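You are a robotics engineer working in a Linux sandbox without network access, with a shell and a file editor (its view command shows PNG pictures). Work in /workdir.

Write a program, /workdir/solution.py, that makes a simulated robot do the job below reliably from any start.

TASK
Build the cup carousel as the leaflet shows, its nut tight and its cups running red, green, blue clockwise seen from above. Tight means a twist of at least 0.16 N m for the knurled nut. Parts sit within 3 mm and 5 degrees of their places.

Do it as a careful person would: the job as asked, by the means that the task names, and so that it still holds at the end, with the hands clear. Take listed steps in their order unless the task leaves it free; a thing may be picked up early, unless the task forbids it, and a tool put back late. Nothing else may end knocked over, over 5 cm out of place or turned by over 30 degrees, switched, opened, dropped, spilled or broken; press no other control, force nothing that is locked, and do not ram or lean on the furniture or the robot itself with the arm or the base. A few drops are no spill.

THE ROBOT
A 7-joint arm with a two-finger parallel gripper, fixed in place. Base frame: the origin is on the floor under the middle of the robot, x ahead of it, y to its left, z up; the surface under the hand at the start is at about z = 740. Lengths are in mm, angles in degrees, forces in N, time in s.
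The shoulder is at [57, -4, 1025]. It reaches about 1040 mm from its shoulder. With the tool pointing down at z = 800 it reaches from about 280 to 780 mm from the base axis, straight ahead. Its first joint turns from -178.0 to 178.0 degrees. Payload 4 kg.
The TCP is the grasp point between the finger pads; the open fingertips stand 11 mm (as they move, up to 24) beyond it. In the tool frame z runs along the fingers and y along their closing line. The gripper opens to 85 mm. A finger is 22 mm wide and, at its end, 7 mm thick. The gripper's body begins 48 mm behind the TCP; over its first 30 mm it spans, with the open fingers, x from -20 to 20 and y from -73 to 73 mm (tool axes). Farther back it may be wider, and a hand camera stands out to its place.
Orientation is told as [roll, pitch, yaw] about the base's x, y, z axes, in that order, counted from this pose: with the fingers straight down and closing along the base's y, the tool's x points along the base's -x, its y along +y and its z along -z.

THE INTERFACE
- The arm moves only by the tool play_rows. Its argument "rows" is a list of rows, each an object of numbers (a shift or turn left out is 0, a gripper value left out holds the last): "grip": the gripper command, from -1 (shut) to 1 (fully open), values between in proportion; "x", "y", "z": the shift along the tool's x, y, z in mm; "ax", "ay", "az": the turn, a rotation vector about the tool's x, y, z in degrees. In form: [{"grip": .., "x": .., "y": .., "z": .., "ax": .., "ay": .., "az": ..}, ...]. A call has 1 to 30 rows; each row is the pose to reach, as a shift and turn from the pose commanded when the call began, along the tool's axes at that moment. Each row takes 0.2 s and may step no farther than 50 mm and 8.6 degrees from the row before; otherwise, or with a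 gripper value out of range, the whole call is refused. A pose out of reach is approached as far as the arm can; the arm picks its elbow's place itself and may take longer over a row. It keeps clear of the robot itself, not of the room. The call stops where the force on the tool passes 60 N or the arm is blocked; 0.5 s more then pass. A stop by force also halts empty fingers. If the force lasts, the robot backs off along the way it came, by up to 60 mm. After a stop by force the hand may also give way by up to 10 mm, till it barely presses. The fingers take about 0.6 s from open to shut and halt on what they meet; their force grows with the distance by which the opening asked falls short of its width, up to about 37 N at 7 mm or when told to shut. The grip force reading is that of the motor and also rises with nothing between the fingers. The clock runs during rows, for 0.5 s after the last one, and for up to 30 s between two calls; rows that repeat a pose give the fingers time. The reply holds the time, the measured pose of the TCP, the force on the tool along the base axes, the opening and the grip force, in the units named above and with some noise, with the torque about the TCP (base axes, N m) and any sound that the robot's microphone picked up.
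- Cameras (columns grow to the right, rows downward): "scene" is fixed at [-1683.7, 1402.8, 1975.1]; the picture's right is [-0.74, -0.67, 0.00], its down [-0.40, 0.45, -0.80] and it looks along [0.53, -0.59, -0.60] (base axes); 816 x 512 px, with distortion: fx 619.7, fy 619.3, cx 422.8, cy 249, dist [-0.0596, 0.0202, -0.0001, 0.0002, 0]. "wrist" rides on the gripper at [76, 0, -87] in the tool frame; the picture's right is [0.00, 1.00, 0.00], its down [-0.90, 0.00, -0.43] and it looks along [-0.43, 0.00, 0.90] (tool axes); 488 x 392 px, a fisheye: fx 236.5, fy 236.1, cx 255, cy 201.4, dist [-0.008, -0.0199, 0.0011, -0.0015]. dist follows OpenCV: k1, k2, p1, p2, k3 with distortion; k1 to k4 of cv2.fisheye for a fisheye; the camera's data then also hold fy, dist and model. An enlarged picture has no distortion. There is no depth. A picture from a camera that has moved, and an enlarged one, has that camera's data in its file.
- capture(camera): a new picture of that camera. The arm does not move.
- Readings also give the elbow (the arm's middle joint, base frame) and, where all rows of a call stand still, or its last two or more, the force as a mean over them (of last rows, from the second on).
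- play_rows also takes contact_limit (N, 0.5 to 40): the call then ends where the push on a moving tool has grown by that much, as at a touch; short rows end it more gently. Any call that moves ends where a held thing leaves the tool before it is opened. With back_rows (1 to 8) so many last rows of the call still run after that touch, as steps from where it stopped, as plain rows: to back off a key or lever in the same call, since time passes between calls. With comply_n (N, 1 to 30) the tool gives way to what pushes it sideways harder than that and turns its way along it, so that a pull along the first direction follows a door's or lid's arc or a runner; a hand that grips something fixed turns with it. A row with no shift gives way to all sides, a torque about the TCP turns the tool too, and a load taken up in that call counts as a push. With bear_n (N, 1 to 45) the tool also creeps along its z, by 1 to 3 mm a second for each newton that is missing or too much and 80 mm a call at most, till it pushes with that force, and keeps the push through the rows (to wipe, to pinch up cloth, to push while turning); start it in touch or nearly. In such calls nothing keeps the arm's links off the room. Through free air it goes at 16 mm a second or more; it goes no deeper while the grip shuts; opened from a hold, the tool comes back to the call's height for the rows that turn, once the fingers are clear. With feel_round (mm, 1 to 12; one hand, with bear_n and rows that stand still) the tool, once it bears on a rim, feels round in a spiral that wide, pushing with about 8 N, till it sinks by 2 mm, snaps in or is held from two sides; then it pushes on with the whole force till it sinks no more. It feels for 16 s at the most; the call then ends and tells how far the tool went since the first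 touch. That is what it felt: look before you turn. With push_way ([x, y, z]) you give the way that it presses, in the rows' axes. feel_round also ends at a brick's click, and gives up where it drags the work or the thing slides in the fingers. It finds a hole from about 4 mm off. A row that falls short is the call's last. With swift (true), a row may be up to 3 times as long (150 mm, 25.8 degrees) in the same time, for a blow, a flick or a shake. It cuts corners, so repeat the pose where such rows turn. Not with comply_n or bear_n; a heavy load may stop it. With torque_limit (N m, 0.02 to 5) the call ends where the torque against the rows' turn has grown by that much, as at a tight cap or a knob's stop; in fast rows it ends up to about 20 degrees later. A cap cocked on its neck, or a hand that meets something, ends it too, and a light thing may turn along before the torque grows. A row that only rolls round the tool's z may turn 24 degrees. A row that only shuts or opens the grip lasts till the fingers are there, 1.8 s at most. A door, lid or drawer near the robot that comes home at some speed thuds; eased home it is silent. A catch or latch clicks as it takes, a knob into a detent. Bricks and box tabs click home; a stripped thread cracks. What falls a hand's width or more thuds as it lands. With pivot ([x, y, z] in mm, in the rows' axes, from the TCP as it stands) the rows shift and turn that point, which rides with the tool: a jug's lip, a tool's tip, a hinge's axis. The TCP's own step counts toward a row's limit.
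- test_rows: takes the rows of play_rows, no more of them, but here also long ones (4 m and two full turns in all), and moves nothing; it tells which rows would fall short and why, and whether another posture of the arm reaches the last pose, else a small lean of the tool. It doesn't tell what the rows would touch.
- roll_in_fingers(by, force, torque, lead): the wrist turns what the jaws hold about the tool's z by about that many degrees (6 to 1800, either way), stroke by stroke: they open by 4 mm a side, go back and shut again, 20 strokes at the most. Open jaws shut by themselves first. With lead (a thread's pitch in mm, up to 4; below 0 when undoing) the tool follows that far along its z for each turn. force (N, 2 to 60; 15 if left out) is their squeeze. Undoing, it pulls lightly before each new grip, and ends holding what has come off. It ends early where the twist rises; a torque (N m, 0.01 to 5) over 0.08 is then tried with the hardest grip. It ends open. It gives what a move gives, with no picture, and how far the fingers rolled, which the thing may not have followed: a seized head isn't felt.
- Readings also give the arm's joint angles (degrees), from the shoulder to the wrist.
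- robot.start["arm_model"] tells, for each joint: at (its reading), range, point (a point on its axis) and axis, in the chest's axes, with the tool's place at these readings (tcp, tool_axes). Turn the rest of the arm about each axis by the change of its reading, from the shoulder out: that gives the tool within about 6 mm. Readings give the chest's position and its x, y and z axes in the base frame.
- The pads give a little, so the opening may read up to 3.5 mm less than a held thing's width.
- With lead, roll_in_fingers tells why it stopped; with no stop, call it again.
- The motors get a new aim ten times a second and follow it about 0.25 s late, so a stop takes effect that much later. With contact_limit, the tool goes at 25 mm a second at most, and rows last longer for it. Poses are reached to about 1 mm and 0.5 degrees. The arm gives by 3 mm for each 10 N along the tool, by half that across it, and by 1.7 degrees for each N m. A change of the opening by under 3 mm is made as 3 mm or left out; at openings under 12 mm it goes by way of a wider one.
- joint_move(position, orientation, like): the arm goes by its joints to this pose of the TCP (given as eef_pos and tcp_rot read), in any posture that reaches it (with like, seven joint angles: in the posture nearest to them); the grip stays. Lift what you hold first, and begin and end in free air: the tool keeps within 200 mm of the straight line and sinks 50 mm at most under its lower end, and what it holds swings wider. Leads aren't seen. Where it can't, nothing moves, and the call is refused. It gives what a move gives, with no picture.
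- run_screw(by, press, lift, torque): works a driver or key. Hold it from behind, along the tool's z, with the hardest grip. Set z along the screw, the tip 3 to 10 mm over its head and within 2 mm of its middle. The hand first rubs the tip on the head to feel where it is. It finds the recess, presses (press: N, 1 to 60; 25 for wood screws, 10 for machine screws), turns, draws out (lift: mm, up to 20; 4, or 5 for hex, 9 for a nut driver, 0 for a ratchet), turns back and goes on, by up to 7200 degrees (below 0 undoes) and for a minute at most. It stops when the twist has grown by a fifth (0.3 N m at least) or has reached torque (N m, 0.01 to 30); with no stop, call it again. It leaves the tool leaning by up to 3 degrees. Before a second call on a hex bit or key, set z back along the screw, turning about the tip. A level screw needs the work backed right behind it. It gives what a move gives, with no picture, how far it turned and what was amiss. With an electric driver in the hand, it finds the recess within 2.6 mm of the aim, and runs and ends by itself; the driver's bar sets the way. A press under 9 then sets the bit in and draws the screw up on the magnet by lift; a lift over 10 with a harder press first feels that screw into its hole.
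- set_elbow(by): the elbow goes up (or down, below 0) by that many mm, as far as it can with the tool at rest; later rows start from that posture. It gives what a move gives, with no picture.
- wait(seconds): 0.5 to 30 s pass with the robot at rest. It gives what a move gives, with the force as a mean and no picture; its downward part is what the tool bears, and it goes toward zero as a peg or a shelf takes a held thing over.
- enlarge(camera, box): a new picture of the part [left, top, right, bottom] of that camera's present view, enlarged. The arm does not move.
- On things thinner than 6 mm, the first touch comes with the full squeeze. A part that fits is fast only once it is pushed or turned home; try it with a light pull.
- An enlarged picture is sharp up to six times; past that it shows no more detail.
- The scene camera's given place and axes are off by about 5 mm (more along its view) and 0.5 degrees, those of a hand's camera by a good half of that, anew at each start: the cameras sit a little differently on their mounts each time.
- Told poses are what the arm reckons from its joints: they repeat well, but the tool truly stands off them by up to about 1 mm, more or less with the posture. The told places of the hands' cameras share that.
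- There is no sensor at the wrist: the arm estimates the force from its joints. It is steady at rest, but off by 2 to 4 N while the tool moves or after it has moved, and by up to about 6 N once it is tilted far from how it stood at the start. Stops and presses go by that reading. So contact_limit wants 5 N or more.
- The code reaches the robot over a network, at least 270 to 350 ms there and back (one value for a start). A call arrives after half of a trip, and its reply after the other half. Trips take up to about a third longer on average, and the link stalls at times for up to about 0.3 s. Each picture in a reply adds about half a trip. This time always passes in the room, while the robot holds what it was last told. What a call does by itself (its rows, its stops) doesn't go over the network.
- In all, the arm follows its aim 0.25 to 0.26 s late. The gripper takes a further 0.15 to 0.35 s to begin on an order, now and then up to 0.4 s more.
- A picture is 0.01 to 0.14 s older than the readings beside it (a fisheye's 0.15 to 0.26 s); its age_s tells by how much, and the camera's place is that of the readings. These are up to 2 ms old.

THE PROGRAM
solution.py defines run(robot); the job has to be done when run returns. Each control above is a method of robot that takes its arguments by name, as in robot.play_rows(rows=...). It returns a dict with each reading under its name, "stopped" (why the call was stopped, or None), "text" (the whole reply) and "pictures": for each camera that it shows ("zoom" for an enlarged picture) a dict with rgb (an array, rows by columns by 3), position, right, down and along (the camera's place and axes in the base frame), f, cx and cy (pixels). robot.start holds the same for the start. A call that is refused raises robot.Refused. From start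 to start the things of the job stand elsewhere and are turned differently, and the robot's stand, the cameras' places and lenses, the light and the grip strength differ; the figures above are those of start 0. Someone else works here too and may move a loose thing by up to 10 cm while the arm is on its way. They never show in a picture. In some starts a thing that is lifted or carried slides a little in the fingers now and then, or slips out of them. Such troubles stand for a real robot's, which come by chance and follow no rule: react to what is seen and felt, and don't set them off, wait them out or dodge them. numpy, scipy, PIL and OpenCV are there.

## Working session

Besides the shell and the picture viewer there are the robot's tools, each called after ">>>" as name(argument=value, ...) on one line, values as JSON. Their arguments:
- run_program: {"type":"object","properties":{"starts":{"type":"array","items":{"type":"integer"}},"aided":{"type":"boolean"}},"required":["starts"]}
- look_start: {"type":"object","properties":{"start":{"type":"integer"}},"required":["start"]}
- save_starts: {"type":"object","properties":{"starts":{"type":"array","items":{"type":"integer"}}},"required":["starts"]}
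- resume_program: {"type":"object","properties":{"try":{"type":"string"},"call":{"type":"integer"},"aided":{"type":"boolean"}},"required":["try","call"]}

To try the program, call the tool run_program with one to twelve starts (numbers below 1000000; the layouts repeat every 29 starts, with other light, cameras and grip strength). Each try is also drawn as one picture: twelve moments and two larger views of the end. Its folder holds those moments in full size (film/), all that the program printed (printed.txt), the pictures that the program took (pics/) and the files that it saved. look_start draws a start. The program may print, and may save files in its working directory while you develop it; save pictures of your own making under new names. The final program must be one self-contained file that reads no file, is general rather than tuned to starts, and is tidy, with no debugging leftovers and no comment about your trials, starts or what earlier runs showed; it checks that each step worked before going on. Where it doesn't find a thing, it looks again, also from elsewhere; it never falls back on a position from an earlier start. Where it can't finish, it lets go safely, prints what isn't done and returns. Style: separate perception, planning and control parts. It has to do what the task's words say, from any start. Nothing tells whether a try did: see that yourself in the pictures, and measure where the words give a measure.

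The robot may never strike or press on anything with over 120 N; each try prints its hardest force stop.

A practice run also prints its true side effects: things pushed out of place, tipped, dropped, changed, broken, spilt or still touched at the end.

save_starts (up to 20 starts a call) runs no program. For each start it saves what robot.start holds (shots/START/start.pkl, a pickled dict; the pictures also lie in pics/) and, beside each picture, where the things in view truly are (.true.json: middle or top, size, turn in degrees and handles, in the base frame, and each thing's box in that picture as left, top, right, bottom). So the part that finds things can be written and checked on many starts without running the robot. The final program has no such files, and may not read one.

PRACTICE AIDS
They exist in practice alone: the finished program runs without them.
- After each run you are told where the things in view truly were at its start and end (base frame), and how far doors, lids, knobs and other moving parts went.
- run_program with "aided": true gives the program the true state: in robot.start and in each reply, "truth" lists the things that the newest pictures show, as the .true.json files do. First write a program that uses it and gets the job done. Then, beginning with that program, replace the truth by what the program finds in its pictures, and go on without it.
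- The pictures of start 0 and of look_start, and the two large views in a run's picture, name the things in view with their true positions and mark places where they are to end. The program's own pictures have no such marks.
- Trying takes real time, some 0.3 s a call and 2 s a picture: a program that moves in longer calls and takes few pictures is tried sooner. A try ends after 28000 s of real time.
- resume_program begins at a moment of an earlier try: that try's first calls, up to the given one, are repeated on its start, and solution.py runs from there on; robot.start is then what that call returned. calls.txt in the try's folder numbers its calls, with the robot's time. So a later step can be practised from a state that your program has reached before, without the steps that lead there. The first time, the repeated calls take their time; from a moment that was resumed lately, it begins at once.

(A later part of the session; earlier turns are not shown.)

>>> run_program(starts=[1030,1031,1032,1033,1034,1035], aided=true)

```text
start 1030: the program ran to its end; ended at 673 s after 311 calls; force stops 0; side effects: none; picture: runs/025_start1030/film.png
truly, at the start (base frame, mm): carousel base middle [599.0, 492.0, 775.0], turned 131.0 degrees; ball cage middle [409.0, 707.0, 748.0], turned 177.0 degrees; bearing ball middle [337.0, 410.0, 761.0], turned -49.0 degrees; bearing ball middle [364.0, 379.0, 761.0], turned -49.0 degrees; bearing ball middle [392.0, 347.0, 761.0], turned -49.0 degrees; bearing ball middle [369.0, 438.0, 761.0], turned -49.0 degrees; bearing ball middle [396.0, 406.0, 761.0], turned -49.0 degrees; bearing ball middle [424.0, 374.0, 761.0], turned -49.0 degrees; turntable middle [704.0, 304.0, 752.0], turned -138.0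 degrees; sorting cup middle [524.0, 269.0, 762.0], turned 129.0 degrees; sorting cup middle [720.0, 132.0, 762.0], turned -93.0 degrees; sorting cup middle [257.0, 612.0, 762.0], turned 57.0 degrees; knurled nut middle [488.0, 425.0, 748.0], turned 83.0 degrees; ball rest middle [380.0, 392.0, 747.0], turned -49.0 degrees; white plug middle [193.0, 674.0, 747.0], turned -45.0 degrees
truly, at the end (base frame, mm): carousel base middle [622.0, 439.0, 775.0], turned 110.0 degrees; ball cage middle [622.0, 439.0, 768.0], turned 142.0 degrees; turntable middle [622.0, 438.0, 789.0], turned -132.0 degrees; sorting cup middle [524.0, 269.0, 762.0], turned 129.0 degrees; sorting cup middle [720.0, 132.0, 762.0], turned -93.0 degrees; sorting cup middle [257.0, 612.0, 762.0], turned 57.0 degrees; knurled nut middle [622.0, 439.0, 817.0], turned 44.0 degrees; leaflet middle [812.0, 611.0, 873.0], turned -59.0 degrees; ball rest middle [380.0, 392.0, 747.0], turned -49.0 degrees
Stopped: the arm did not get to its place. Not done: nut, red cup, green cup, blue cup.
{'the base was not where it had been seen': 1, 'the arm did not get to its place': 8, 'a part slipped out of the fingers': 1} calls 311 pics 84 clock 672.5 cpu 38

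start 1031: the program ran to its end; ended at 919 s after 375 calls; force stops 0; side effects: none; picture: runs/025_start1031/film.png
truly, at the start (base frame, mm): carousel base middle [505.0, 333.0, 775.0], turned -124.0 degrees; ball cage middle [428.0, 541.0, 748.0], turned -61.0 degrees; bearing ball middle [307.0, 285.0, 761.0], turned -49.0 degrees; bearing ball middle [334.0, 253.0, 761.0], turned -49.0 degrees; bearing ball middle [362.0, 221.0, 761.0], turned -49.0 degrees; bearing ball middle [339.0, 312.0, 761.0], turned -49.0 degrees; bearing ball middle [366.0, 280.0, 761.0], turned -49.0 degrees; bearing ball middle [394.0, 248.0, 761.0], turned -49.0 degrees; turntable middle [715.0, 153.0, 752.0], turned -52.0 degrees; sorting cup middle [605.0, 55.0, 762.0], turned 69.0 degrees; sorting cup middle [528.0, 101.0, 762.0], turned 88.0 degrees; sorting cup middle [378.0, 665.0, 762.0], turned -93.0 degrees; knurled nut middle [650.0, -20.0, 748.0], turned 92.0 degrees; ball rest middle [350.0, 267.0, 747.0], turned -49.0 degrees; white plug middle [158.0, 568.0, 747.0], turned -45.0 degrees
truly, at the end (base frame, mm): carousel base middle [505.0, 333.0, 775.0], turned -124.0 degrees; turntable middle [505.0, 333.0, 789.0], turned -29.0 degrees; sorting cup middle [561.0, 334.0, 803.0], turned 174.0 degrees; sorting cup middle [478.0, 284.0, 803.0], turned 176.0 degrees; sorting cup middle [476.0, 382.0, 803.0], turned -29.0 degrees; knurled nut middle [505.0, 333.0, 810.0], turned -51.0 degrees; ball rest middle [351.0, 267.0, 747.0], turned -49.0 degrees; leaflet middle [814.0, 460.0, 873.0], turned -46.0 degrees
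The carousel is built.
{'a part slipped out of the fingers': 3} calls 375 pics 98 clock 918.8 cpu 36

start 1032: the program ran to its end; ended at 1149 s after 466 calls; force stops 0; side effects: none; picture: runs/025_start1032/film.png
truly, at the start (base frame, mm): carousel base middle [453.0, 390.0, 775.0], turned 12.0 degrees; ball cage middle [383.0, 640.0, 748.0], turned -45.0 degrees; bearing ball middle [231.0, 521.0, 761.0], turned -70.0 degrees; bearing ball middle [245.0, 481.0, 761.0], turned -70.0 degrees; bearing ball middle [260.0, 442.0, 761.0], turned -70.0 degrees; bearing ball middle [270.0, 535.0, 761.0], turned -70.0 degrees; bearing ball middle [285.0, 496.0, 761.0], turned -70.0 degrees; bearing ball middle [299.0, 457.0, 761.0], turned -70.0 degrees; turntable middle [663.0, 212.0, 752.0], turned -111.0 degrees; sorting cup middle [406.0, 231.0, 762.0], turned 87.0 degrees; sorting cup middle [534.0, 116.0, 762.0], turned -48.0 degrees; sorting cup middle [248.0, 706.0, 762.0], turned -83.0 degrees; knurled nut middle [607.0, 473.0, 748.0], turned -93.0 degrees; ball rest middle [265.0, 489.0, 747.0], turned -70.0 degrees; white plug middle [123.0, 674.0, 747.0], turned -45.0 degrees; blue plug middle [89.0, 711.0, 747.0], turned -45.0 degrees
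truly, at the end (base frame, mm): carousel base middle [453.0, 391.0, 775.0], turned 12.0 degrees; turntable middle [453.0, 391.0, 789.0], turned -79.0 degrees; sorting cup middle [471.0, 444.0, 803.0], turned -119.0 degrees; sorting cup middle [490.0, 349.0, 803.0], turned -17.0 degrees; sorting cup middle [398.0, 380.0, 803.0], turned -55.0 degrees; knurled nut middle [452.0, 390.0, 810.0], turned 92.0 degrees; ball rest middle [266.0, 489.0, 747.0], turned -70.0 degrees; leaflet middle [752.0, 581.0, 873.0], turned -57.0 degrees
The carousel is built.
{'a part slipped out of the fingers': 3} calls 466 pics 112 clock 1148.7 cpu 43

start 1033: the program ran to its end; ended at 1143 s after 476 calls; force stops 0; side effects: none; picture: runs/025_start1033/film.png
truly, at the start (base frame, mm): carousel base middle [587.0, 308.0, 775.0], turned 161.0 degrees; ball cage middle [390.0, 576.0, 748.0], turned 82.0 degrees; bearing ball middle [351.0, 253.0, 761.0], turned -38.0 degrees; bearing ball middle [384.0, 227.0, 761.0], turned -38.0 degrees; bearing ball middle [417.0, 201.0, 761.0], turned -38.0 degrees; bearing ball middle [377.0, 286.0, 761.0], turned -38.0 degrees; bearing ball middle [410.0, 260.0, 761.0], turned -38.0 degrees; bearing ball middle [443.0, 234.0, 761.0], turned -38.0 degrees; turntable middle [808.0, 97.0, 752.0], turned -48.0 degrees; sorting cup middle [621.0, 80.0, 762.0], turned -119.0 degrees; sorting cup middle [557.0, 128.0, 762.0], turned -110.0 degrees; sorting cup middle [296.0, 336.0, 762.0], turned -154.0 degrees; knurled nut middle [577.0, -3.0, 748.0], turned 120.0 degrees; ball rest middle [397.0, 244.0, 747.0], turned -38.0 degrees
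truly, at the end (base frame, mm): carousel base middle [586.0, 308.0, 775.0], turned 161.0 degrees; ball cage middle [586.0, 308.0, 768.0], turned 52.0 degrees; turntable middle [586.0, 308.0, 789.0], turned -29.0 degrees; sorting cup middle [642.0, 309.0, 803.0], turned -6.0 degrees; sorting cup middle [559.0, 259.0, 803.0], turned -156.0 degrees; sorting cup middle [557.0, 356.0, 803.0], turned -44.0 degrees; knurled nut middle [586.0, 308.0, 810.0], turned -29.0 degrees; leaflet middle [736.0, 517.0, 873.0], turned -43.0 degrees; ball rest middle [397.0, 244.0, 747.0], turned -38.0 degrees
The carousel is built.
{'the turntable stuck above its seat': 1, 'the arm did not get to its place': 2, 'a part slipped out of the fingers': 4} calls 476 pics 115 clock 1143.0 cpu 41

start 1034: the program ran to its end; ended at 1076 s after 439 calls; force stops 0; side effects: none; picture: runs/025_start1034/film.png
truly, at the start (base frame, mm): carousel base middle [455.0, 469.0, 775.0], turned -45.0 degrees; ball cage middle [332.0, 674.0, 748.0], turned -49.0 degrees; bearing ball middle [194.0, 558.0, 761.0], turned -48.0 degrees; bearing ball middle [222.0, 527.0, 761.0], turned -48.0 degrees; bearing ball middle [250.0, 496.0, 761.0], turned -48.0 degrees; bearing ball middle [226.0, 586.0, 761.0], turned -48.0 degrees; bearing ball middle [254.0, 555.0, 761.0], turned -48.0 degrees; bearing ball middle [282.0, 523.0, 761.0], turned -48.0 degrees; turntable middle [618.0, 342.0, 752.0], turned -34.0 degrees; sorting cup middle [560.0, 172.0, 762.0], turned 176.0 degrees; sorting cup middle [574.0, 511.0, 762.0], turned -149.0 degrees; sorting cup middle [299.0, 433.0, 762.0], turned -44.0 degrees; knurled nut middle [508.0, 258.0, 748.0], turned 16.0 degrees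; ball rest middle [238.0, 541.0, 747.0], turned -48.0 degrees
truly, at the end (base frame, mm): carousel base middle [455.0, 469.0, 775.0], turned -45.0 degrees; ball cage middle [454.0, 469.0, 768.0], turned -67.0 degrees; turntable middle [455.0, 469.0, 789.0], turned -17.0 degrees; sorting cup middle [509.0, 482.0, 803.0], turned -48.0 degrees; sorting cup middle [438.0, 416.0, 803.0], turned 109.0 degrees; sorting cup middle [416.0, 510.0, 803.0], turned 52.0 degrees; knurled nut middle [455.0, 469.0, 810.0], turned -145.0 degrees; ball rest middle [238.0, 540.0, 747.0], turned -48.0 degrees; leaflet middle [755.0, 577.0, 873.0], turned -38.0 degrees
The carousel is built.
{'a part slipped out of the fingers': 3} calls 439 pics 104 clock 1076.3 cpu 41

start 1035: the program ran to its end; ended at 922 s after 376 calls; force stops 0; side effects: none; picture: runs/025_start1035/film.png
truly, at the start (base frame, mm): carousel base middle [476.0, 274.0, 775.0], turned -119.0 degrees; ball cage middle [542.0, 470.0, 748.0], turned 149.0 degrees; bearing ball middle [321.0, 461.0, 761.0], turned -59.0 degrees; bearing ball middle [343.0, 425.0, 761.0], turned -59.0 degrees; bearing ball middle [365.0, 390.0, 761.0], turned -59.0 degrees; bearing ball middle [357.0, 483.0, 761.0], turned -59.0 degrees; bearing ball middle [379.0, 447.0, 761.0], turned -59.0 degrees; bearing ball middle [401.0, 411.0, 761.0], turned -59.0 degrees; turntable middle [789.0, 189.0, 752.0], turned 49.0 degrees; sorting cup middle [588.0, 341.0, 762.0], turned 38.0 degrees; sorting cup middle [489.0, 655.0, 762.0], turned 42.0 degrees; knurled nut middle [671.0, 278.0, 748.0], turned -109.0 degrees; white plug middle [193.0, 604.0, 747.0], turned -45.0 degrees; blue plug middle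 [159.0, 640.0, 747.0], turned -45.0 degrees; ball rest middle [361.0, 436.0, 747.0], turned -59.0 degrees
truly, at the end (base frame, mm): carousel base middle [476.0, 274.0, 775.0], turned -119.0 degrees; ball cage middle [476.0, 274.0, 768.0], turned -174.0 degrees; turntable middle [476.0, 274.0, 789.0], turned 98.0 degrees; sorting cup middle [531.0, 282.0, 803.0], turned 35.0 degrees; sorting cup middle [455.0, 222.0, 803.0], turned 105.0 degrees; sorting cup middle [441.0, 319.0, 803.0], turned 82.0 degrees; knurled nut middle [476.0, 274.0, 810.0], turned 80.0 degrees; ball rest middle [363.0, 437.0, 747.0], turned -58.0 degrees
The carousel is built.
{'the arm did not get to its place': 1, 'a part slipped out of the fingers': 2} calls 376 pics 97 clock 921.9 cpu 38
```

```bash
cd /workdir && grep -v " fit \|best_place" runs/025_start1030/log.txt | awk '/turntable lost None/ && !s {s=1} s' | head -90 | cut -c1-230; grep "=====\|!!!!!\|plan_drag" runs/025_start1030/log.txt | head -20 | cut -c1-150
```

```text
===== turntable lost None [None, None, None] [628.63, 457.53, 740.0]
    plan_grip ('nut', [4.6, 179.8, 0.0])
    plan_grip ('nut', [342.0, 179.8, 0.0])
#228 490.6 play {'rows': 29} [486.9, 425.8, 861.6] F [-0.7, -0.4, 0.6] g 85.1 0.0 j [35, 51, -21, 65, 18, 67, 124]  move<travel<pick<put_nut_on_stud<mount_nut
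#229 PIC [118, 16, 390, 288] look<pick<put_nut_on_stud<mount_nut
#230 PIC [210, 138, 297, 223] look<pick<put_nut_on_stud<mount_nut
#231 493.2 play {'rows': 3} [487.6, 424.9, 817.9] F [-1.3, -0.1, 0.3] g 85.1 0.1 j [35, 54, -21, 68, 19, 62, 123]  move<travel<take<pick<put_nut_on_stud
#232 494.7 play {'rows': {'grip': 0.0235294117647058}} [487.5, 425.1, 818.2] F [-1.1, -0.2, -0.3] g 44.0 0.1 j [35, 54, -21, 68, 19, 62, 123]  set_gap<take<pick<put_nut_on_stud<mount_nut
#233 496.4 play {'rows': 4} [487.3, 425.5, 793.2] F [-0.6, -0.2, 0.7] g 44.0 0.0 j [35, 56, -21, 69, 20, 59, 123]  move<take<pick<put_nut_on_stud<mount_nut
#234 PIC [205, 172, 302, 265] look<look_again<take<pick<put_nut_on_stud<mount_nut
#235 498.4 play {'rows': 3} [488.2, 424.8, 793.4] F [-0.5, -0.2, 0.9] g 44.0 0.0 j [35, 56, -21, 69, 20, 59, 123]  move<take<pick<put_nut_on_stud<mount_nut
#236 500.6 play {'rows': 7, 'contact_limit': 7} [487.7, 425.1, 767.5] F [-1.0, -0.6, 0.3] g 44.0 0.2 j [35, 58, -20, 70, 20, 56, 122]  lower<take<pick<put_nut_on_stud<mount_nut
#237 502.6 play {'rows': {'grip': -1.0}} [487.8, 425.1, 767.7] F [-1.0, -0.6, 0.3] g 29.6 24.1 j [35, 58, -20, 70, 20, 56, 122]  set_gap<grasp<take<pick<put_nut_on_stud<mount_nut
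    plan_carry [[488, 425, 14], [516, 409, 41], [543, 399, 59], [565, 413, 59], [586, 428, 69], [607, 443, 83], [629, 458, 84]]
#238 504.1 play {'rows': 3} [487.5, 425.1, 781.5] F [-0.3, -0.5, -0.2] g 29.6 23.8 j [35, 57, -20, 69, 20, 58, 122]  move<carry<carry<put_nut_on_stud<mount_nut
#239 508.0 play {'rows': 16} [623.6, 453.6, 850.6] F [-0.6, -0.3, -0.6] g 29.6 23.6 j [38, 78, -16, 5, 16, 97, 120]  move<carry<carry<put_nut_on_stud<mount_nut
    TEXT ['out of reach, approached as far as the arm can: row 14 (row 14: joint 4 at its end (1 is at the shoulder); short by 4.0 mm and 0.0 degrees)'] [0.21, -0.05, -0.05]
!!!!! the arm did not get to its place.
#240 PIC [200, 189, 309, 290] look<measure_grip<recover
    locate_held ('nut', 'SLID [-0.1, 0.2, -0.2] turn [0.1, 0.7, 0.0]')
    plan_parking [563.91, 343.78, 740.0]
    plan_carry [[624, 454, 89], [614, 435, 83], [604, 416, 67], [594, 398, 59], [583, 380, 59], [574, 362, 55], [564, 344, 37]]
#241 510.1 play {'rows': 3} [623.2, 453.9, 857.0] F [-0.3, -0.4, 0.1] g 29.6 23.6 j [38, 78, -16, 3, 16, 99, 120]  move<carry<carry<park<recover
#242 516.4 play {'rows': 27} [593.0, 397.6, 826.8] F [-0.1, -0.3, -0.2] g 29.6 23.9 j [37, 61, 1, 47, -1, 73, -11]  move<carry<carry<park<recover
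#243 522.8 play {'rows': 27} [564.0, 343.7, 783.9] F [-0.3, 0.0, 0.4] g 29.6 24.4 j [46, 57, 26, 69, -26, 60, -118]  move<carry<carry<park<recover
#244 525.2 play {'rows': 8, 'contact_limit': 6} [564.2, 343.7, 767.7] F [-1.1, -0.9, 5.7] g 29.6 23.6 j [46, 58, 26, 69, -26, 58, -118]  lower<park<recover
#245 527.2 play {'rows': {'grip': -0.02352941176470591}} [563.9, 343.7, 767.7] F [0.1, 0.0, 0.7] g 41.6 0.1 j [46, 58, 26, 69, -26, 58, -118]  set_gap<release<park<recover
#246 529.3 play {'rows': 6} [564.0, 343.3, 809.7] F [-0.2, -0.5, 0.0] g 41.6 0.0 j [46, 55, 27, 68, -25, 63, -119]  move<release<park<recover
#247 531.4 play {'rows': 6} [563.9, 343.6, 879.8] F [-0.4, -0.5, -0.4] g 41.6 0.0 j [46, 50, 28, 64, -23, 71, -121]  rise<recover
#248 533.5 play {'rows': 6} [563.6, 343.2, 943.6] F [-0.5, 0.0, -0.1] g 41.6 0.0 j [46, 47, 29, 57, -22, 80, -122]  rise<untangle<recover
#249 536.9 play {'rows': 13} [562.8, 343.4, 1099.1] F [-0.8, 0.4, 0.2] g 41.6 0.0 j [38, 47, 17, 25, -13, 109, -70]  untangle<recover
#250 541.9 join {} [382.0, 219.7, 1100.1] F [-1.4, 0.2, 0.4] g 41.6 0.1 j [36, -10, 2, 113, 0, 47, 0]  untangle<recover<_run_code
#251 546.1 play {'rows': 16} [612.2, 444.4, 925.2] F [-0.3, -0.3, 0.3] g 41.6 0.2 j [39, 57, 1, 38, 0, 78, 0]  move<travel<hover<inspect
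#252 547.9 play {'rows': {'grip': 1.0}} [612.3, 444.4, 925.4] F [-0.4, -0.4, 0.5] g 85.1 0.1 j [39, 57, 0, 38, 0, 78, 0]  set_gap<hover<inspect
#253 PIC [148, 64, 359, 271] look<inspect
===== turntable lost None [None, None, None] [628.5, 457.55, 740.0]
    plan_grip ('nut', [4.6, -100.7, 0.0])
    plan_grip ('nut', [340.3, -100.7, 0.0])
#254 555.2 play {'rows': 29} [564.5, 343.4, 862.0] F [-0.6, -1.1, -0.2] g 85.1 0.0 j [46, 51, 27, 64, -22, 69, -121]  move<travel<pick<put_nut_on_stud<mount_nut
#255 PIC [119, 17, 391, 289] look<pick<put_nut_on_stud<mount_nut
#256 PIC [212, 139, 299, 224] look<pick<put_nut_on_stud<mount_nut
#257 557.9 play {'rows': 3} [563.5, 343.7, 818.2] F [0.1, 1.3, -0.6] g 85.1 0.0 j [46, 54, 26, 67, -23, 64, -120]  move<travel<take<pick<put_nut_on_stud
#258 560.1 play {'rows': {'grip': 0.0235294117647058}} [563.6, 343.6, 818.6] F [0.2, 1.5, -0.6] g 43.5 0.0 j [46, 54, 26, 67, -23, 64, -120]  set_gap<take<pick<put_nut_on_stud<mount_nut
#259 561.8 play {'rows': 4} [563.7, 343.3, 793.5] F [-0.6, -0.4, -0.1] g 43.5 0.1 j [46, 56, 25, 68, -24, 61, -120]  move<take<pick<put_nut_on_stud<mount_nut
#260 PIC [207, 172, 303, 264] look<look_again<take<pick<put_nut_on_stud<mount_nut
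#261 563.9 play {'rows': 3} [563.7, 343.3, 793.8] F [-0.8, -0.4, -0.1] g 43.5 0.0 j [46, 56, 25, 68, -24, 61, -120]  move<take<pick<put_nut_on_stud<mount_nut
#262 566.1 play {'rows': 7, 'contact_limit': 7} [563.3, 344.0, 767.9] F [0.6, -0.1, 0.8] g 43.5 0.1 j [46, 58, 24, 69, -25, 58, -120]  lower<take<pick<put_nut_on_stud<mount_nut
#263 568.1 play {'rows': {'grip': -1.0}} [563.3, 344.0, 768.3] F [0.6, -0.4, 0.6] g 29.6 24.3 j [46, 58, 24, 69, -25, 58, -119]  set_gap<grasp<take<pick<put_nut_on_stud<mount_nut
    plan_carry [[563, 344, 35], [574, 363, 59], [585, 382, 59], [596, 401, 59], [607, 420, 70], [618, 439, 83], [629, 458, 84]]
#264 570.2 play {'rows': 6} [563.4, 343.6, 804.1] F [-0.4, 0.1, -0.4] g 29.6 23.7 j [46, 55, 25, 68, -24, 62, -120]  move<carry<carry<put_nut_on_stud<mount_nut
#265 576.4 play {'rows': 26} [595.8, 400.8, 827.1] F [-1.0, -0.1, -0.4] g 29.6 24.2 j [36, 61, -2, 45, 2, 73, -9]  move<carry<carry<put_nut_on_stud<mount_nut
#266 582.0 play {'rows': 26} [625.7, 454.4, 852.0] F [-0.8, 0.4, 0.6] g 29.6 23.9 j [39, 79, -11, 2, 11, 99, 115]  move<carry<carry<put_nut_on_stud<mount_nut
    TEXT ['out of reach, approached as far as the arm can: row 23 (row 23: joint 4 at its end (1 is at the shoulder); short by 3.0 mm and 3.0 degrees)'] [0.1, -0.12, 0.2]
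#267 PIC [200, 188, 308, 289] look<measure_grip<check_grip<put_nut_on_stud<mount_nut
    locate_held ('nut', 'SLID [-0.1, 0.2, -0.2] turn [0.2, 0.6, -0.0]')
#268 PIC [135, 68, 382, 296] look<check_target<put_nut_on_stud<mount_nut
#269 584.8 play {'rows': 3} [628.1, 456.3, 841.1] F [-0.1, 0.2, 0.1] g 29.6 24.3 j [39, 79, -11, 4, 12, 97, 114]  move<settle<set_onto<put_nut_on_stud<mount_nut
#270 586.8 play {'rows': 3} [627.9, 456.2, 840.8] F [-0.2, 0.2, 0.1] g 29.6 23.6 j [39, 79, -11, 4, 12, 97, 114]  move<settle<set_onto<put_nut_on_stud<mount_nut
#271 592.8 play {'rows': 3} [627.9, 456.3, 840.8] F [-0.2, 0.3, 0.0] g 29.6 24.4 j [39, 79, -11, 4, 12, 97, 114]  move<settle<set_onto<put_nut_on_stud<mount_nut
#272 594.1 play {'rows': 3} [627.9, 456.2, 840.8] F [-0.2, 0.2, 0.1] g 29.6 23.6 j [39, 79, -11, 4, 12, 97, 114]  move<settle<set_onto<put_nut_on_stud<mount_nut
    TEXT ['out of reach, approached as far as the arm can: row 2 (row 2: joint 4 at its end (1 is at the shoulder); short by 3.0 mm and 1.0 degrees)'] [-0.13, 0.15, 0.03]
#273 595.9 play {'rows': 8, 'contact_limit': 6} [628.6, 457.6, 837.8] F [1.9, 2.8, -1.0] g 29.6 23.9 j [39, 80, -12, 3, 12, 97, 114] stopped in row 4: the force on the tool changed by as much as was aske lower<set_onto<put_nut_on_
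#274 598.3 play {'rows': 12, 'bear_n': 5} [653.0, 417.0, 831.5] F [0.6, 0.4, -0.1] g 0.0 18.8 j [39, 81, -6, 2, 16, 98, 77] stopped in row 3: the held thing left the tool; the commanded pose is  turn_pressing<mount_nut
    TEXT ['out of reach, approached as far as the arm can: row 2 (row 2: joint 4 at its end (1 is at the shoulder); short by 0.0 mm and 2.0 degrees)'] [0.03, 0.08, 0.06]
!!!!! a part slipped out of the fingers.
#275 599.1 play {'rows': 4} [653.1, 417.0, 832.4] F [0.0, 0.7, -0.7] g 0.0 19.2 j [39, 81, -6, 2, 16, 98, 77] stopped in row 1: the held thing left the tool; the commanded pose is  after_slip<recover
#276 601.0 play {'rows': {'grip': -0.3058823529411765}} [653.1, 417.0, 832.4] F [-0.1, 0.7, -0.6] g 30.1 0.0 j [39, 81, -6, 2, 16, 98, 77]  set_gap<release<after_slip<recover
#277 603.5 play {'rows': 6} [649.8, 417.2, 861.3] F [-0.3, 0.1, -0.6] g 30.1 0.0 j [40, 78, 5, 2, 6, 100, 77]  move<release<after_slip<recover
    TEXT ['out of reach, approached as far as the arm can: row 4 (row 4: joint 4 at its end (1 is at the shoulder); short by 12.0 mm and 0.0 degrees)'] [0.0, -0.05, -0.06]
!!!!! the arm did not get to its place.
#278 605.1 play {'rows': 3} [635.5, 405.7, 880.5] F [-1.2, -0.4, 0.0] g 30.1 0.0 j [40, 67, 4, 23, 7, 90, 76]  rise<recover
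#279 607.2 play {'rows': 6} [621.7, 394.0, 946.3] F [0.1, -0.3, -1.6] g 30.1 0.0 j [40, 62, 4, 23, 7, 95, 77]  rise<untangle<recover
#280 610.8 play {'rows': 14} [560.9, 349.9, 1098.5] F [-0.5, -1.1, 1.1] g 30.1 0.1 j [35, 48, 3, 23, -3, 109, 42]  untangle<recover
#281 615.8 join {} [378.9, 224.4, 1099.8] F [-0.2, -0.7, 0.0] g 30.1 0.1 j [37, -10, 2, 113, 0, 47, 0]  untangle<recover<_run_code
===== turntable lost nut [None, None, None] [628.5, 457.55, 740.0]
#282 620.3 play {'rows': 18} [623.2, 389.3, 939.5] F [-0.8, 0.5, -0.4] g 30.1 0.1 j [35, 62, 4, 22, -4, 96, -79]  move<travel<hover<circle<find
#283 622.0 play {'rows': {'grip': 1.0}} [623.1, 389.3, 939.7] F [-0.6, 0.2, -0.2] g 85.1 0.1 j [35, 62, 5, 22, -4, 96, -79]  set_gap<hover<circle<find<retrieve
#284 PIC [104, 20, 353, 263] look<circle<find<retrieve
#285 626.8 play {'rows': 17} [633.6, 396.5, 937.9] F [-0.8, -0.1, 0.9] g 85.1 0.0 j [32, 54, -7, 41, 6, 77, -2]  move<travel<hover<circle<find
#286 PIC [128, 27, 378, 274] look<circle<find<retrieve
#287 631.6 play {'rows': 17} [623.5, 390.4, 939.7] F [0.2, 0.7, -0.7] g 85.1 0.2 j [32, 63, -17, 22, 15, 95, 76]  move<travel<hover<circle<find
#288 PIC [152, 17, 403, 262] look<circle<find<retrieve
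    locate_fallen ('nut', [656.0, 413.0, 740.0], '[631.64, 445.58, 809.31] lean 2.7')
    plan_grip ('nut', [3.9, 97.9, 15.0])
#289 639.1 play {'rows': 6} [630.8, 439.8, 889.8] F [-0.7, -1.1, 0.1] g 85.1 0.0 j [28, 63, -20, 34, 8, 77, 60]  move<travel<take<retrieve
#290 641.1 play {'rows': {'grip': 0.0235294117647058}} [630.5, 440.3, 890.5] F [0.2, -0.4, 0.6] g 44.0 0.1 j [28, 62, -20, 36, 8, 76, 60]  set_gap<take<retrieve
#291 642.8 play {'rows': 4} [630.5, 440.3, 865.0] F [-0.6, -0.1, 1.0] g 44.0 0.0 j [27, 63, -20, 38, 8, 72, 61]  move<take<retrieve
#292 644.3 play {'rows': 3} [630.6, 440.3, 865.0] F [-0.6, 0.1, 1.2] g 44.0 0.1 j [27, 63, -20, 38, 8, 72, 61]  move<take<retrieve
#293 646.7 play {'rows': 8, 'contact_limit': 7} [631.1, 447.0, 838.6] F [-1.2, -0.2, 0.9] g 44.0 0.0 j [28, 65, -20, 38, 8, 70, 61]  lower<take<retrieve
#294 648.9 play {'rows': {'grip': -1.0}} [630.6, 446.7, 839.1] F [-3.0, -0.8, 1.2] g 30.1 24.0 j [28, 66, -20, 38, 8, 70, 61]  set_gap<grasp<take<retrieve
!!!!! the base was not where it had been seen.
    plan_drag [-41.33, -17.81, 0.0]
===== base lost None [] [660.28, 474.33, 740.0]
===== base lost None [] [628.61, 457.46, 740.0]
===== ball cage lost None [None, None, None, None, None, None] [628.85, 457.4, 740.0]
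===== ball cage lost None ['ball', None, None, None, None, None] [628.76, 457.22, 740.0]
===== ball cage lost None ['ball', None, None, None, None, 'ball'] [629.07, 457.29, 740.0]
===== ball cage lost None ['ball', 'ball', None, None, None, 'ball'] [628.76, 457.35, 740.0]
===== ball cage lost None ['ball', 'ball', None, None, 'ball', 'ball'] [628.83, 457.38, 740.0]
===== ball cage lost None ['ball', 'ball', 'ball', None, 'ball', 'ball'] [628.87, 457.56, 740.0]
===== ball cage lost None ['ball', 'ball', 'ball', 'ball', 'ball', 'ball'] [628.88, 457.86, 740.0]
===== turntable lost None [None, None, None] [628.63, 457.53, 740.0]
!!!!! the arm did not get to its place.
===== turntable lost None [None, None, None] [628.5, 457.55, 740.0]
!!!!! a part slipped out of the fingers.
!!!!! the arm did not get to its place.
===== turntable lost nut [None, None, None] [628.5, 457.55, 740.0]
!!!!! the arm did not get to its place.
!!!!! the arm did not get to its place.
!!!!! the arm did not get to its place.
```

```bash
cd /workdir && grep -v " fit \|best_place" runs/025_start1030/log.txt | sed -n '/^#294/,$p' | cut -c1-250; grep -v " fit \|best_place" runs/025_start1030/log.txt | sed -n '/plan_drag/,/=====.*628/p' | cut -c1-200
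```

```text
#294 648.9 play {'rows': {'grip': -1.0}} [630.6, 446.7, 839.1] F [-3.0, -0.8, 1.2] g 30.1 24.0 j [28, 66, -20, 38, 8, 70, 61]  set_gap<grasp<take<retrieve
    plan_parking [631.57, 325.57, 740.0]
    plan_carry [[632, 445, 83], [632, 425, 83], [631, 405, 59], [631, 385, 59], [631, 365, 59], [631, 345, 53], [632, 326, 32]]
#295 650.5 play {'rows': 3} [630.6, 446.8, 839.2] F [4.5, 4.7, -11.5] g 30.1 23.2 j [28, 66, -20, 38, 8, 71, 61]  move<carry<carry<park<retrieve
!!!!! the arm did not get to its place.
#296 PIC [202, 198, 307, 300] look<measure_grip<recover
    locate_held ('nut', 'SLID [0.1, 0.1, 0.2] turn [1.2, 1.8, 0.3]')
    plan_parking [631.49, 325.73, 740.0]
    plan_carry [[631, 446, 83], [631, 426, 83], [631, 406, 59], [631, 386, 59], [631, 366, 59], [631, 346, 53], [631, 326, 27]]
#297 652.6 play {'rows': 3} [629.1, 444.6, 840.2] F [4.8, 4.6, -11.3] g 30.1 24.0 j [28, 66, -20, 36, 8, 73, 61]  move<carry<carry<park<recover
!!!!! the arm did not get to its place.
#298 PIC [202, 198, 307, 300] look<measure_grip<recover
    locate_held ('nut', 'SLID [0.1, 0.1, 1.3] turn [-0.8, 0.5, -0.2]')
    plan_parking [589.63, 333.66, 740.0]
    plan_carry [[630, 444, 83], [623, 425, 83], [616, 407, 59], [610, 388, 59], [603, 370, 59], [596, 352, 53], [590, 334, 31]]
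#299 655.2 play {'rows': 3} [626.6, 442.3, 841.7] F [-1.8, 0.7, -0.8] g 30.1 24.0 j [28, 66, -20, 35, 8, 75, 60] stopped in row 3: the arm was blocked; the commanded pose is now the m move<carry<carry<park<recover
    TEXT ['stops so far: 1'] [0.06, -0.3, -0.06]
!!!!! the arm did not get to its place.
#300 PIC [202, 197, 307, 298] look<measure_grip<recover
    locate_held ('nut', 'SLID [0.2, 0.1, 1.3] turn [-0.8, 0.6, -0.2]')
    plan_parking [596.72, 331.46, 740.0]
    plan_carry [[627, 441, 83], [622, 423, 77], [617, 405, 59], [612, 386, 59], [607, 368, 59], [602, 350, 53], [597, 331, 26]]
#301 657.3 play {'rows': 3} [626.6, 442.4, 841.8] F [4.1, 4.7, -12.3] g 30.1 23.6 j [28, 67, -20, 34, 8, 76, 61]  move<carry<carry<park<recover
    TEXT ['stops so far: 1'] [0.16, -0.45, -0.03]
!!!!! the arm did not get to its place.
#302 PIC [203, 196, 306, 296] look<measure_grip<recover
    locate_held ('nut', 'SLID [-0.1, 0.1, 0.2] turn [-0.4, -0.0, -0.1]')
    plan_parking [596.71, 331.42, 740.0]
    plan_carry [[627, 441, 83], [622, 423, 77], [617, 405, 59], [612, 386, 59], [607, 368, 59], [602, 350, 53], [597, 331, 26]]
#303 659.4 play {'rows': 3} [624.9, 441.0, 842.5] F [6.9, 5.3, -11.9] g 30.1 23.7 j [28, 67, -20, 33, 7, 77, 60]  move<carry<carry<park<recover
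    TEXT ['stops so far: 1'] [0.25, -0.41, 0.05]
!!!!! the arm did not get to its place.
#304 PIC [203, 196, 306, 296] look<measure_grip<recover
    locate_held ('nut', 'SLID [0.4, 0.1, 0.6] turn [-0.4, 0.8, -0.1]')
    plan_parking [604.64, 330.22, 740.0]
    plan_carry [[625, 440, 83], [621, 422, 78], [618, 404, 59], [615, 385, 59], [611, 367, 59], [608, 349, 54], [605, 330, 27]]
#305 662.0 play {'rows': 3} [622.8, 439.0, 843.9] F [-1.6, -0.6, -0.3] g 30.1 24.0 j [28, 68, -20, 31, 7, 79, 60] stopped in row 3: the arm was blocked; the commanded pose is now the m move<carry<carry<park<recover
    TEXT ['stops so far: 2'] [0.07, -0.27, 0.04]
!!!!! the arm did not get to its place.
#306 PIC [203, 195, 306, 295] look<measure_grip<recover
    locate_held ('nut', 'SLID [0.3, 0.1, 1.1] turn [-0.6, 0.7, -0.1]')
    plan_parking [622.06, 328.47, 740.0]
    plan_carry [[622, 438, 83], [622, 420, 74], [622, 402, 59], [622, 383, 59], [622, 365, 59], [622, 347, 54], [622, 328, 27]]
#307 664.2 play {'rows': 3} [622.9, 439.0, 844.1] F [5.0, 4.7, -11.7] g 30.1 23.6 j [29, 68, -20, 30, 7, 80, 60]  move<carry<carry<park<recover
    TEXT ['stops so far: 2'] [0.16, -0.42, 0.05]
#308 666.7 play {'rows': 16, 'contact_limit': 6} [622.8, 438.9, 844.2] F [-1.4, -0.2, 0.3] g 30.1 23.9 j [28, 68, -20, 31, 7, 79, 60] stopped in row 8: the force on the tool changed by as much as was aske lower<let_go
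    TEXT ['stops so far: 2'] [0.04, -0.23, 0.03]
#309 668.1 play {'rows': {'grip': -0.02352941176470591}} [622.9, 438.9, 844.2] F [-1.1, 0.0, 1.0] g 41.9 0.1 j [28, 68, -20, 31, 7, 79, 60]  set_gap<release<let_go<_run_code
    TEXT ['stops so far: 2'] [0.06, -0.23, 0.04]
#310 670.2 play {'rows': 6} [623.5, 435.0, 889.2] F [-0.4, 0.9, -0.2] g 41.9 0.2 j [29, 66, -20, 26, 7, 85, 60]  move<release<let_go
    TEXT ['stops so far: 2'] [-0.04, -0.17, 0.16]
#311 672.5 play {'rows': 7} [609.9, 426.0, 966.0] F [-1.0, -1.2, 0.2] g 41.9 0.1 j [29, 62, -20, 22, 6, 94, 60]  rise<let_go
    TEXT ['stops so far: 2'] [0.21, -0.22, 0.06]
    plan_drag [-41.33, -17.81, 0.0]
===== base lost None [] [660.28, 474.33, 740.0]
    plan_grip ('base', [1.5, 38.3, 15.0])
#47 109.7 play {'rows': 3} [648.2, 465.3, 875.2] F [-0.7, 0.3, 0.3] g 85.1 0.1 j [35, 60, -11, 42, 11, 64, -4]  move<travel<take<draw_base_closer
#48 111.4 play {'rows': {'grip': -0.2941176470588235}} [648.2, 465.3, 875.0] F [-0.7, 0.6, 0.3] g 30.4 0.0 j [35, 60, -11, 42, 11, 64, -4]  set_gap<take<draw_base_closer
#49 113.0 play {'rows': 4} [649.2, 464.8, 849.9] F [-0.4, -1.4, 0.5] g 30.4 0.0 j [35, 61, -11, 44, 11, 60, -5]  move<take<draw_base_closer
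#50 PIC [127, 77, 381, 327] look<look_again<take<draw_base_closer
#51 115.1 play {'rows': 3} [648.5, 465.9, 850.2] F [-0.1, -1.3, 0.5] g 30.4 0.1 j [35, 61, -11, 44, 11, 60, -5]  move<take<draw_base_closer
#52 118.8 play {'rows': 14, 'contact_limit': 7} [660.0, 474.6, 796.6] F [0.1, -1.0, 1.4] g 30.4 0.1 j [35, 67, -10, 41, 11, 58, -4]  lower<take<draw_base_closer
#53 120.4 play {'rows': {'grip': -1.0}} [660.0, 474.6, 796.8] F [0.1, -1.8, 0.9] g 16.0 24.3 j [35, 67, -10, 41, 11, 58, -5]  set_gap<grasp<take<draw_base_closer
#54 124.5 play {'rows': 16} [624.9, 455.1, 796.6] F [8.1, 2.1, 0.1] g 15.7 23.9 j [35, 60, -9, 57, 12, 48, -8]  draw_base_closer
#55 126.5 play {'rows': {'grip': -0.15294117647058825}} [625.0, 455.0, 796.6] F [-0.6, 0.0, 0.2] g 36.5 0.0 j [35, 60, -9, 57, 12, 48, -8]  set_gap<release<draw_base_closer
#56 128.5 play {'rows': 6} [614.9, 454.0, 841.3] F [-0.7, 0.3, 0.2] g 36.5 0.1 j [35, 56, -10, 57, 11, 53, -7]  move<release<draw_base_closer
#57 130.2 play {'rows': 4} [609.4, 442.8, 888.2] F [-0.5, -0.2, 1.6] g 36.5 0.0 j [35, 58, -11, 43, 10, 72, -4]  move<travel<hover<inspect
#58 132.1 play {'rows': {'grip': 1.0}} [609.3, 442.7, 887.8] F [-0.5, -0.2, 1.7] g 85.1 0.0 j [35, 58, -11, 43, 10, 72, -4]  set_gap<hover<inspect
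#59 PIC [149, 64, 360, 272] look<inspect
===== base lost None [] [628.61, 457.46, 740.0]
```

```bash
cd /workdir && for s in 1033 1035; do echo == $s; grep -v " fit \|best_place" runs/025_start$s/log.txt | grep -B7 '!!!!! the' | cut -c1-250; done
```

```text
== 1033
#186 390.9 play {'rows': 27} [586.9, 308.9, 863.2] F [-1.2, -0.2, -4.4] g 34.0 29.4 j [34, 41, 6, 85, -6, 40, 5]  move<carry<carry<mount_disc
#187 PIC [118, 85, 390, 357] look<measure_grip<check_grip<mount_disc
    locate_held ('turntable', 'SLID [0.8, -0.2, 0.8] turn [-0.1, -0.6, -0.0]')
#188 392.9 play {'rows': 3} [585.6, 308.5, 849.5] F [0.2, -0.8, -3.1] g 34.0 29.8 j [34, 41, 6, 86, -6, 37, 5]  move<settle<set_onto<mount_disc
#189 394.4 play {'rows': 3} [585.6, 308.6, 849.8] F [0.2, -0.7, -3.1] g 34.0 29.6 j [34, 41, 6, 86, -6, 37, 5]  move<settle<set_onto<mount_disc
#190 395.8 play {'rows': 3} [585.0, 308.0, 849.9] F [-0.7, 2.0, -4.9] g 34.0 29.4 j [34, 41, 6, 87, -6, 36, 5]  move<settle<set_onto<mount_disc
#191 399.7 play {'rows': 15, 'contact_limit': 14, 'comply_n': 2} [586.4, 306.6, 819.7] F [-1.3, 0.6, 1.8] g 34.0 29.6 j [28, 44, 1, 88, -9, 33, 10]  lower<set_onto<mount_disc
!!!!! the turntable stuck above its seat.
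#192 PIC [122, 85, 394, 357] look<measure_grip<recover
    locate_held ('turntable', 'SLID [0.0, 0.2, -0.2] turn [-0.9, -0.0, -0.3]')
    plan_parking [476.53, 459.52, 740.0]
    plan_carry [[587, 310, 83], [560, 329, 83], [534, 348, 83], [508, 368, 83], [482, 387, 50], [477, 421, 30], [477, 460, 16]]
#193 402.5 play {'rows': 6} [585.7, 304.7, 854.5] F [-1.2, -2.5, -5.3] g 34.0 29.7 j [28, 41, 1, 86, -9, 38, 9]  move<carry<carry<park<recover
!!!!! the arm did not get to its place.
--
#285 749.7 play {'rows': 3} [615.5, 84.2, 823.4] F [-0.1, -0.2, -0.8] g 54.4 0.1 j [19, 44, 12, 86, -3, 45, -45]  move<take<pick<mount_cup
#286 752.6 play {'rows': 10, 'contact_limit': 7} [620.6, 81.5, 785.8] F [-0.9, -0.7, -1.3] g 54.4 0.0 j [18, 48, 11, 86, -4, 41, -45]  lower<take<pick<mount_cup
#287 754.7 play {'rows': {'grip': -0.17647058823529416}} [620.2, 81.0, 785.9] F [-0.7, -0.6, -1.0] g 39.6 17.0 j [18, 48, 11, 86, -4, 41, -45]  set_gap<grasp<take<pick<mount_cup
    plan_carry [[620, 81, 20], [624, 120, 20], [627, 158, 20], [630, 197, 54], [634, 235, 65], [637, 274, 65], [641, 312, 65]]
#288 756.4 play {'rows': 4} [620.6, 81.0, 805.9] F [-1.3, -0.8, -3.1] g 39.6 18.2 j [18, 46, 11, 86, -4, 44, -45]  move<carry<carry<mount_cup
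#289 INJECTED drop of red cup row 13 of 20 [640.5, 304.6, 850.8]
#290 762.1 play {'rows': {'grip': -0.17647058823529416}} [640.6, 304.9, 850.9] F [-1.6, -0.4, -0.5] g 39.2 17.2 j [25, 52, -7, 63, 7, 58, -6]  move<carry<carry<mount_cup
!!!!! the arm did not get to its place.
== 1035
#224 620.4 play {'rows': 3} [578.6, 334.7, 823.3] F [1.9, -0.3, 1.0] g 54.2 0.0 j [29, 45, -6, 85, 8, 35, -6]  move<take<pick<mount_cup
#225 623.2 play {'rows': 10, 'contact_limit': 7} [587.7, 340.3, 786.8] F [1.4, -0.2, 1.2] g 54.2 0.1 j [29, 49, -6, 84, 8, 32, -6]  lower<take<pick<mount_cup
#226 624.6 play {'rows': {'grip': -0.17647058823529416}} [587.8, 340.0, 786.6] F [1.6, -0.2, 1.2] g 39.5 15.6 j [30, 49, -6, 84, 8, 32, -6]  set_gap<grasp<take<pick<mount_cup
    plan_carry [[587, 340, 46], [564, 344, 65], [541, 348, 65], [518, 352, 65], [495, 356, 65], [508, 324, 65], [530, 283, 65]]
#227 626.9 play {'rows': 7} [587.7, 340.7, 832.8] F [0.7, 0.3, -1.8] g 39.5 16.1 j [29, 45, -6, 82, 8, 38, -6]  move<carry<carry<mount_cup
#228 INJECTED drop of red cup row 8 of 15 [525.7, 292.4, 851.9]
#229 631.6 play {'rows': {'grip': -0.17647058823529416}} [525.6, 292.6, 851.7] F [0.4, 0.7, -0.9] g 39.5 12.9 j [28, 36, -6, 98, 8, 31, -8]  move<carry<carry<mount_cup
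!!!!! the arm did not get to its place.
```

```bash
cd /workdir && grep -h -A3 "comply" runs/025*/log.txt | grep "^#" | cut -c1-150 | head -44; sed -n 189,194p runs/025_start1033/calls.txt | cut -c1-400
```

```text
#75 166.2 play {'rows': 20, 'contact_limit': 14, 'comply_n': 2} [627.6, 457.5, 794.0] F [-1.8, -1.3, 2.1] g 28.5 23.9 j [36, 58, -8, 66, 12, 36, -8]  
#76 168.5 play {'rows': {'grip': -0.0117647058823529}} [627.6, 457.4, 794.1] F [-1.2, -1.2, 0.3] g 42.4 0.0 j [36, 57, -8, 66, 12, 36, -8]  set_gap<re
#77 170.6 play {'rows': 6} [622.0, 452.6, 835.6] F [-0.1, 0.3, 0.4] g 42.4 0.0 j [35, 53, -8, 66, 12, 40, -7]  move<release<mount_disc
#78 172.6 play {'rows': 6} [611.4, 443.9, 887.1] F [-1.1, 0.4, 0.1] g 42.4 0.0 j [37, 58, -6, 43, 6, 72, -2]  move<travel<hover<inspect
#222 475.8 play {'rows': 14, 'contact_limit': 14, 'comply_n': 2} [628.4, 457.5, 813.5] F [-2.7, -1.8, 2.1] g 33.9 23.5 j [42, 58, 9, 59, -12, 47, 8]  
#223 477.7 play {'rows': {'grip': 0.08235294117647052}} [628.5, 457.3, 813.6] F [-1.2, -0.2, -0.1] g 46.7 0.0 j [42, 58, 9, 59, -12, 47, 8]  set_gap<r
#224 479.7 play {'rows': 6} [624.2, 452.8, 854.6] F [-0.4, 0.1, -0.3] g 46.7 0.0 j [42, 54, 9, 59, -12, 50, 7]  move<release<mount_disc
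#225 481.5 play {'rows': 4} [612.7, 444.2, 906.6] F [-0.9, -0.1, 0.5] g 46.7 0.1 j [41, 57, 7, 40, -7, 75, 3]  move<travel<hover<inspect
#43 89.9 play {'rows': 20, 'contact_limit': 14, 'comply_n': 2} [504.7, 332.8, 792.4] F [-1.9, -0.2, 1.1] g 29.5 25.9 j [20, 44, -21, 100, 21, 23, 2]  
#44 92.8 play {'rows': {'grip': -0.0117647058823529}} [504.7, 332.8, 792.5] F [-0.9, 1.2, -0.6] g 42.4 0.2 j [20, 44, -21, 100, 21, 23, 2]  set_gap<re
#45 94.9 play {'rows': 6} [501.4, 328.1, 834.5] F [-0.3, 0.5, -3.4] g 42.4 0.1 j [18, 40, -24, 100, 20, 29, 4]  move<release<mount_disc
#46 97.3 play {'rows': 8} [503.5, 333.6, 888.5] F [-0.4, 0.1, -2.5] g 42.4 0.1 j [27, 42, -18, 76, 14, 63, -10]  move<travel<hover<inspect
#185 388.8 play {'rows': 14, 'contact_limit': 14, 'comply_n': 2} [504.2, 332.9, 812.9] F [-0.4, 1.9, 0.8] g 33.1 26.0 j [36, 40, -2, 100, 4, 26, -4]  
#186 390.9 play {'rows': {'grip': 0.08235294117647052}} [504.1, 332.9, 813.1] F [-1.1, 2.9, -1.1] g 45.6 0.1 j [36, 40, -2, 100, 4, 26, -4]  set_gap<r
#187 392.9 play {'rows': 6} [499.0, 330.4, 855.2] F [-1.0, 1.4, -1.8] g 45.6 0.0 j [36, 35, -2, 99, 4, 31, -4]  move<release<mount_disc
#188 394.7 play {'rows': 4} [505.2, 334.1, 909.4] F [-1.5, 1.1, -1.1] g 45.6 0.0 j [35, 40, -3, 74, 2, 66, -2]  move<travel<hover<inspect
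#40 84.6 play {'rows': 20, 'contact_limit': 14, 'comply_n': 2} [452.4, 390.6, 793.3] F [1.4, -1.0, -1.6] g 28.4 32.8 j [27, 46, -22, 94, 15, 32, 22]  
#41 86.2 play {'rows': {'grip': -0.0117647058823529}} [452.4, 390.3, 791.5] F [1.6, -0.3, -1.0] g 42.5 0.1 j [27, 46, -22, 94, 15, 33, 22]  set_gap<re
#42 88.3 play {'rows': 6} [451.8, 386.5, 836.6] F [0.7, -0.6, -1.8] g 42.5 0.0 j [25, 42, -24, 93, 13, 39, 23]  move<release<mount_disc
#43 91.0 play {'rows': 9} [452.2, 390.2, 888.7] F [0.0, 0.3, -0.1] g 42.5 0.1 j [38, 42, -12, 76, 9, 63, -7]  move<travel<hover<inspect
#196 405.1 play {'rows': 15, 'contact_limit': 14, 'comply_n': 2} [451.3, 389.5, 812.9] F [0.7, -0.6, 1.3] g 33.8 32.3 j [39, 40, -9, 100, 14, 25, -12]
#197 407.4 play {'rows': {'grip': 0.08235294117647052}} [451.2, 389.4, 813.1] F [-0.4, -0.7, 0.1] g 46.4 0.1 j [39, 40, -9, 100, 14, 25, -12]  set_gap
#198 409.4 play {'rows': 6} [446.9, 386.1, 855.8] F [1.0, -1.9, -0.6] g 46.4 0.1 j [38, 35, -11, 100, 13, 31, -11]  move<release<mount_disc
#199 411.3 play {'rows': 5} [451.0, 390.5, 908.7] F [0.8, -0.5, -1.2] g 46.4 0.0 j [40, 40, -10, 75, 7, 66, -5]  move<travel<hover<inspect
#44 95.1 play {'rows': 20, 'contact_limit': 14, 'comply_n': 2} [586.4, 308.3, 792.1] F [-2.2, 0.1, 0.7] g 30.0 29.5 j [27, 47, -4, 88, 4, 30, -2]  low
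#45 97.2 play {'rows': {'grip': -0.0117647058823529}} [586.6, 308.4, 792.4] F [-1.4, 1.2, -0.9] g 42.5 0.0 j [27, 47, -4, 88, 4, 30, -2]  set_gap<rele
#46 99.2 play {'rows': 6} [581.8, 305.6, 835.0] F [-0.8, -0.3, -3.6] g 42.5 0.1 j [27, 42, -5, 88, 4, 35, -2]  move<release<mount_disc
#47 101.0 play {'rows': 4} [586.9, 308.5, 888.4] F [0.5, -0.3, -1.5] g 42.5 0.0 j [28, 49, -4, 61, 3, 71, -2]  move<travel<hover<inspect
#191 399.7 play {'rows': 15, 'contact_limit': 14, 'comply_n': 2} [586.4, 306.6, 819.7] F [-1.3, 0.6, 1.8] g 34.0 29.6 j [28, 44, 1, 88, -9, 33, 10]  l
#192 PIC [122, 85, 394, 357] look<measure_grip<recover
#247 509.8 play {'rows': 15, 'contact_limit': 14, 'comply_n': 2} [586.0, 308.1, 813.3] F [-1.8, -0.4, 2.6] g 34.0 29.7 j [34, 45, 7, 88, -12, 32, 10] 
#248 511.4 play {'rows': {'grip': 0.08235294117647052}} [585.5, 308.2, 813.3] F [0.0, 1.1, 1.0] g 46.2 0.0 j [34, 45, 8, 88, -11, 32, 10]  set_gap<rel
#249 513.5 play {'rows': 6} [580.7, 304.7, 855.6] F [1.4, -0.8, -1.6] g 46.2 0.1 j [34, 40, 8, 87, -11, 38, 9]  move<release<mount_disc
#250 515.3 play {'rows': 4} [585.0, 308.4, 908.6] F [-1.8, -1.2, -0.7] g 46.2 0.0 j [33, 47, 7, 60, -6, 73, 3]  move<travel<hover<inspect
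#41 86.4 play {'rows': 20, 'contact_limit': 14, 'comply_n': 2} [454.1, 468.0, 792.8] F [-0.3, 0.2, 0.5] g 29.6 31.0 j [43, 48, -12, 87, 15, 32, -12]  
#42 88.7 play {'rows': {'grip': -0.0117647058823529}} [454.0, 468.1, 793.1] F [-1.2, 0.6, 1.5] g 42.4 0.2 j [43, 48, -12, 87, 15, 32, -12]  set_gap<re
#43 90.8 play {'rows': 6} [451.4, 463.6, 835.7] F [-1.0, 1.0, 0.8] g 42.4 0.0 j [42, 44, -13, 86, 14, 37, -11]  move<release<mount_disc
#44 92.5 play {'rows': 4} [453.4, 468.4, 888.6] F [-1.4, 0.6, 0.6] g 42.4 0.0 j [46, 49, -9, 60, 7, 71, -4]  move<travel<hover<inspect
#188 389.1 play {'rows': 15, 'contact_limit': 14, 'comply_n': 2} [454.0, 467.9, 812.7] F [0.0, -0.6, 3.2] g 33.2 30.7 j [43, 46, -12, 88, 15, 32, -9] 
#189 391.4 play {'rows': {'grip': 0.08235294117647052}} [454.1, 467.8, 813.0] F [-0.2, -0.8, 1.5] g 45.6 0.1 j [43, 46, -12, 88, 14, 32, -9]  set_gap<
#190 393.4 play {'rows': 6} [450.8, 463.5, 855.4] F [0.4, -0.5, -1.9] g 45.6 0.0 j [42, 41, -13, 87, 13, 38, -8]  move<release<mount_disc
#191 395.2 play {'rows': 5} [453.2, 467.6, 908.8] F [0.9, -1.4, 0.0] g 45.6 0.0 j [46, 48, -10, 59, 7, 74, -4]  move<travel<hover<inspect
#40 82.0 play {'rows': 20, 'contact_limit': 14, 'comply_n': 2} [474.7, 273.5, 793.5] F [0.5, -0.3, 1.6] g 28.3 33.0 j [6, 43, -30, 106, 18, 25, 37]  l
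#41 84.6 play {'rows': {'grip': -0.0117647058823529}} [474.5, 273.2, 793.6] F [0.5, -0.6, 0.0] g 42.3 0.2 j [6, 43, -30, 106, 18, 25, 37]  set_gap<rel
189 394.4 s play_rows
190 395.8 s play_rows
191 399.7 s play_rows
192 400.0 s enlarge
193 402.5 s play_rows
194 402.9 s enlarge
```

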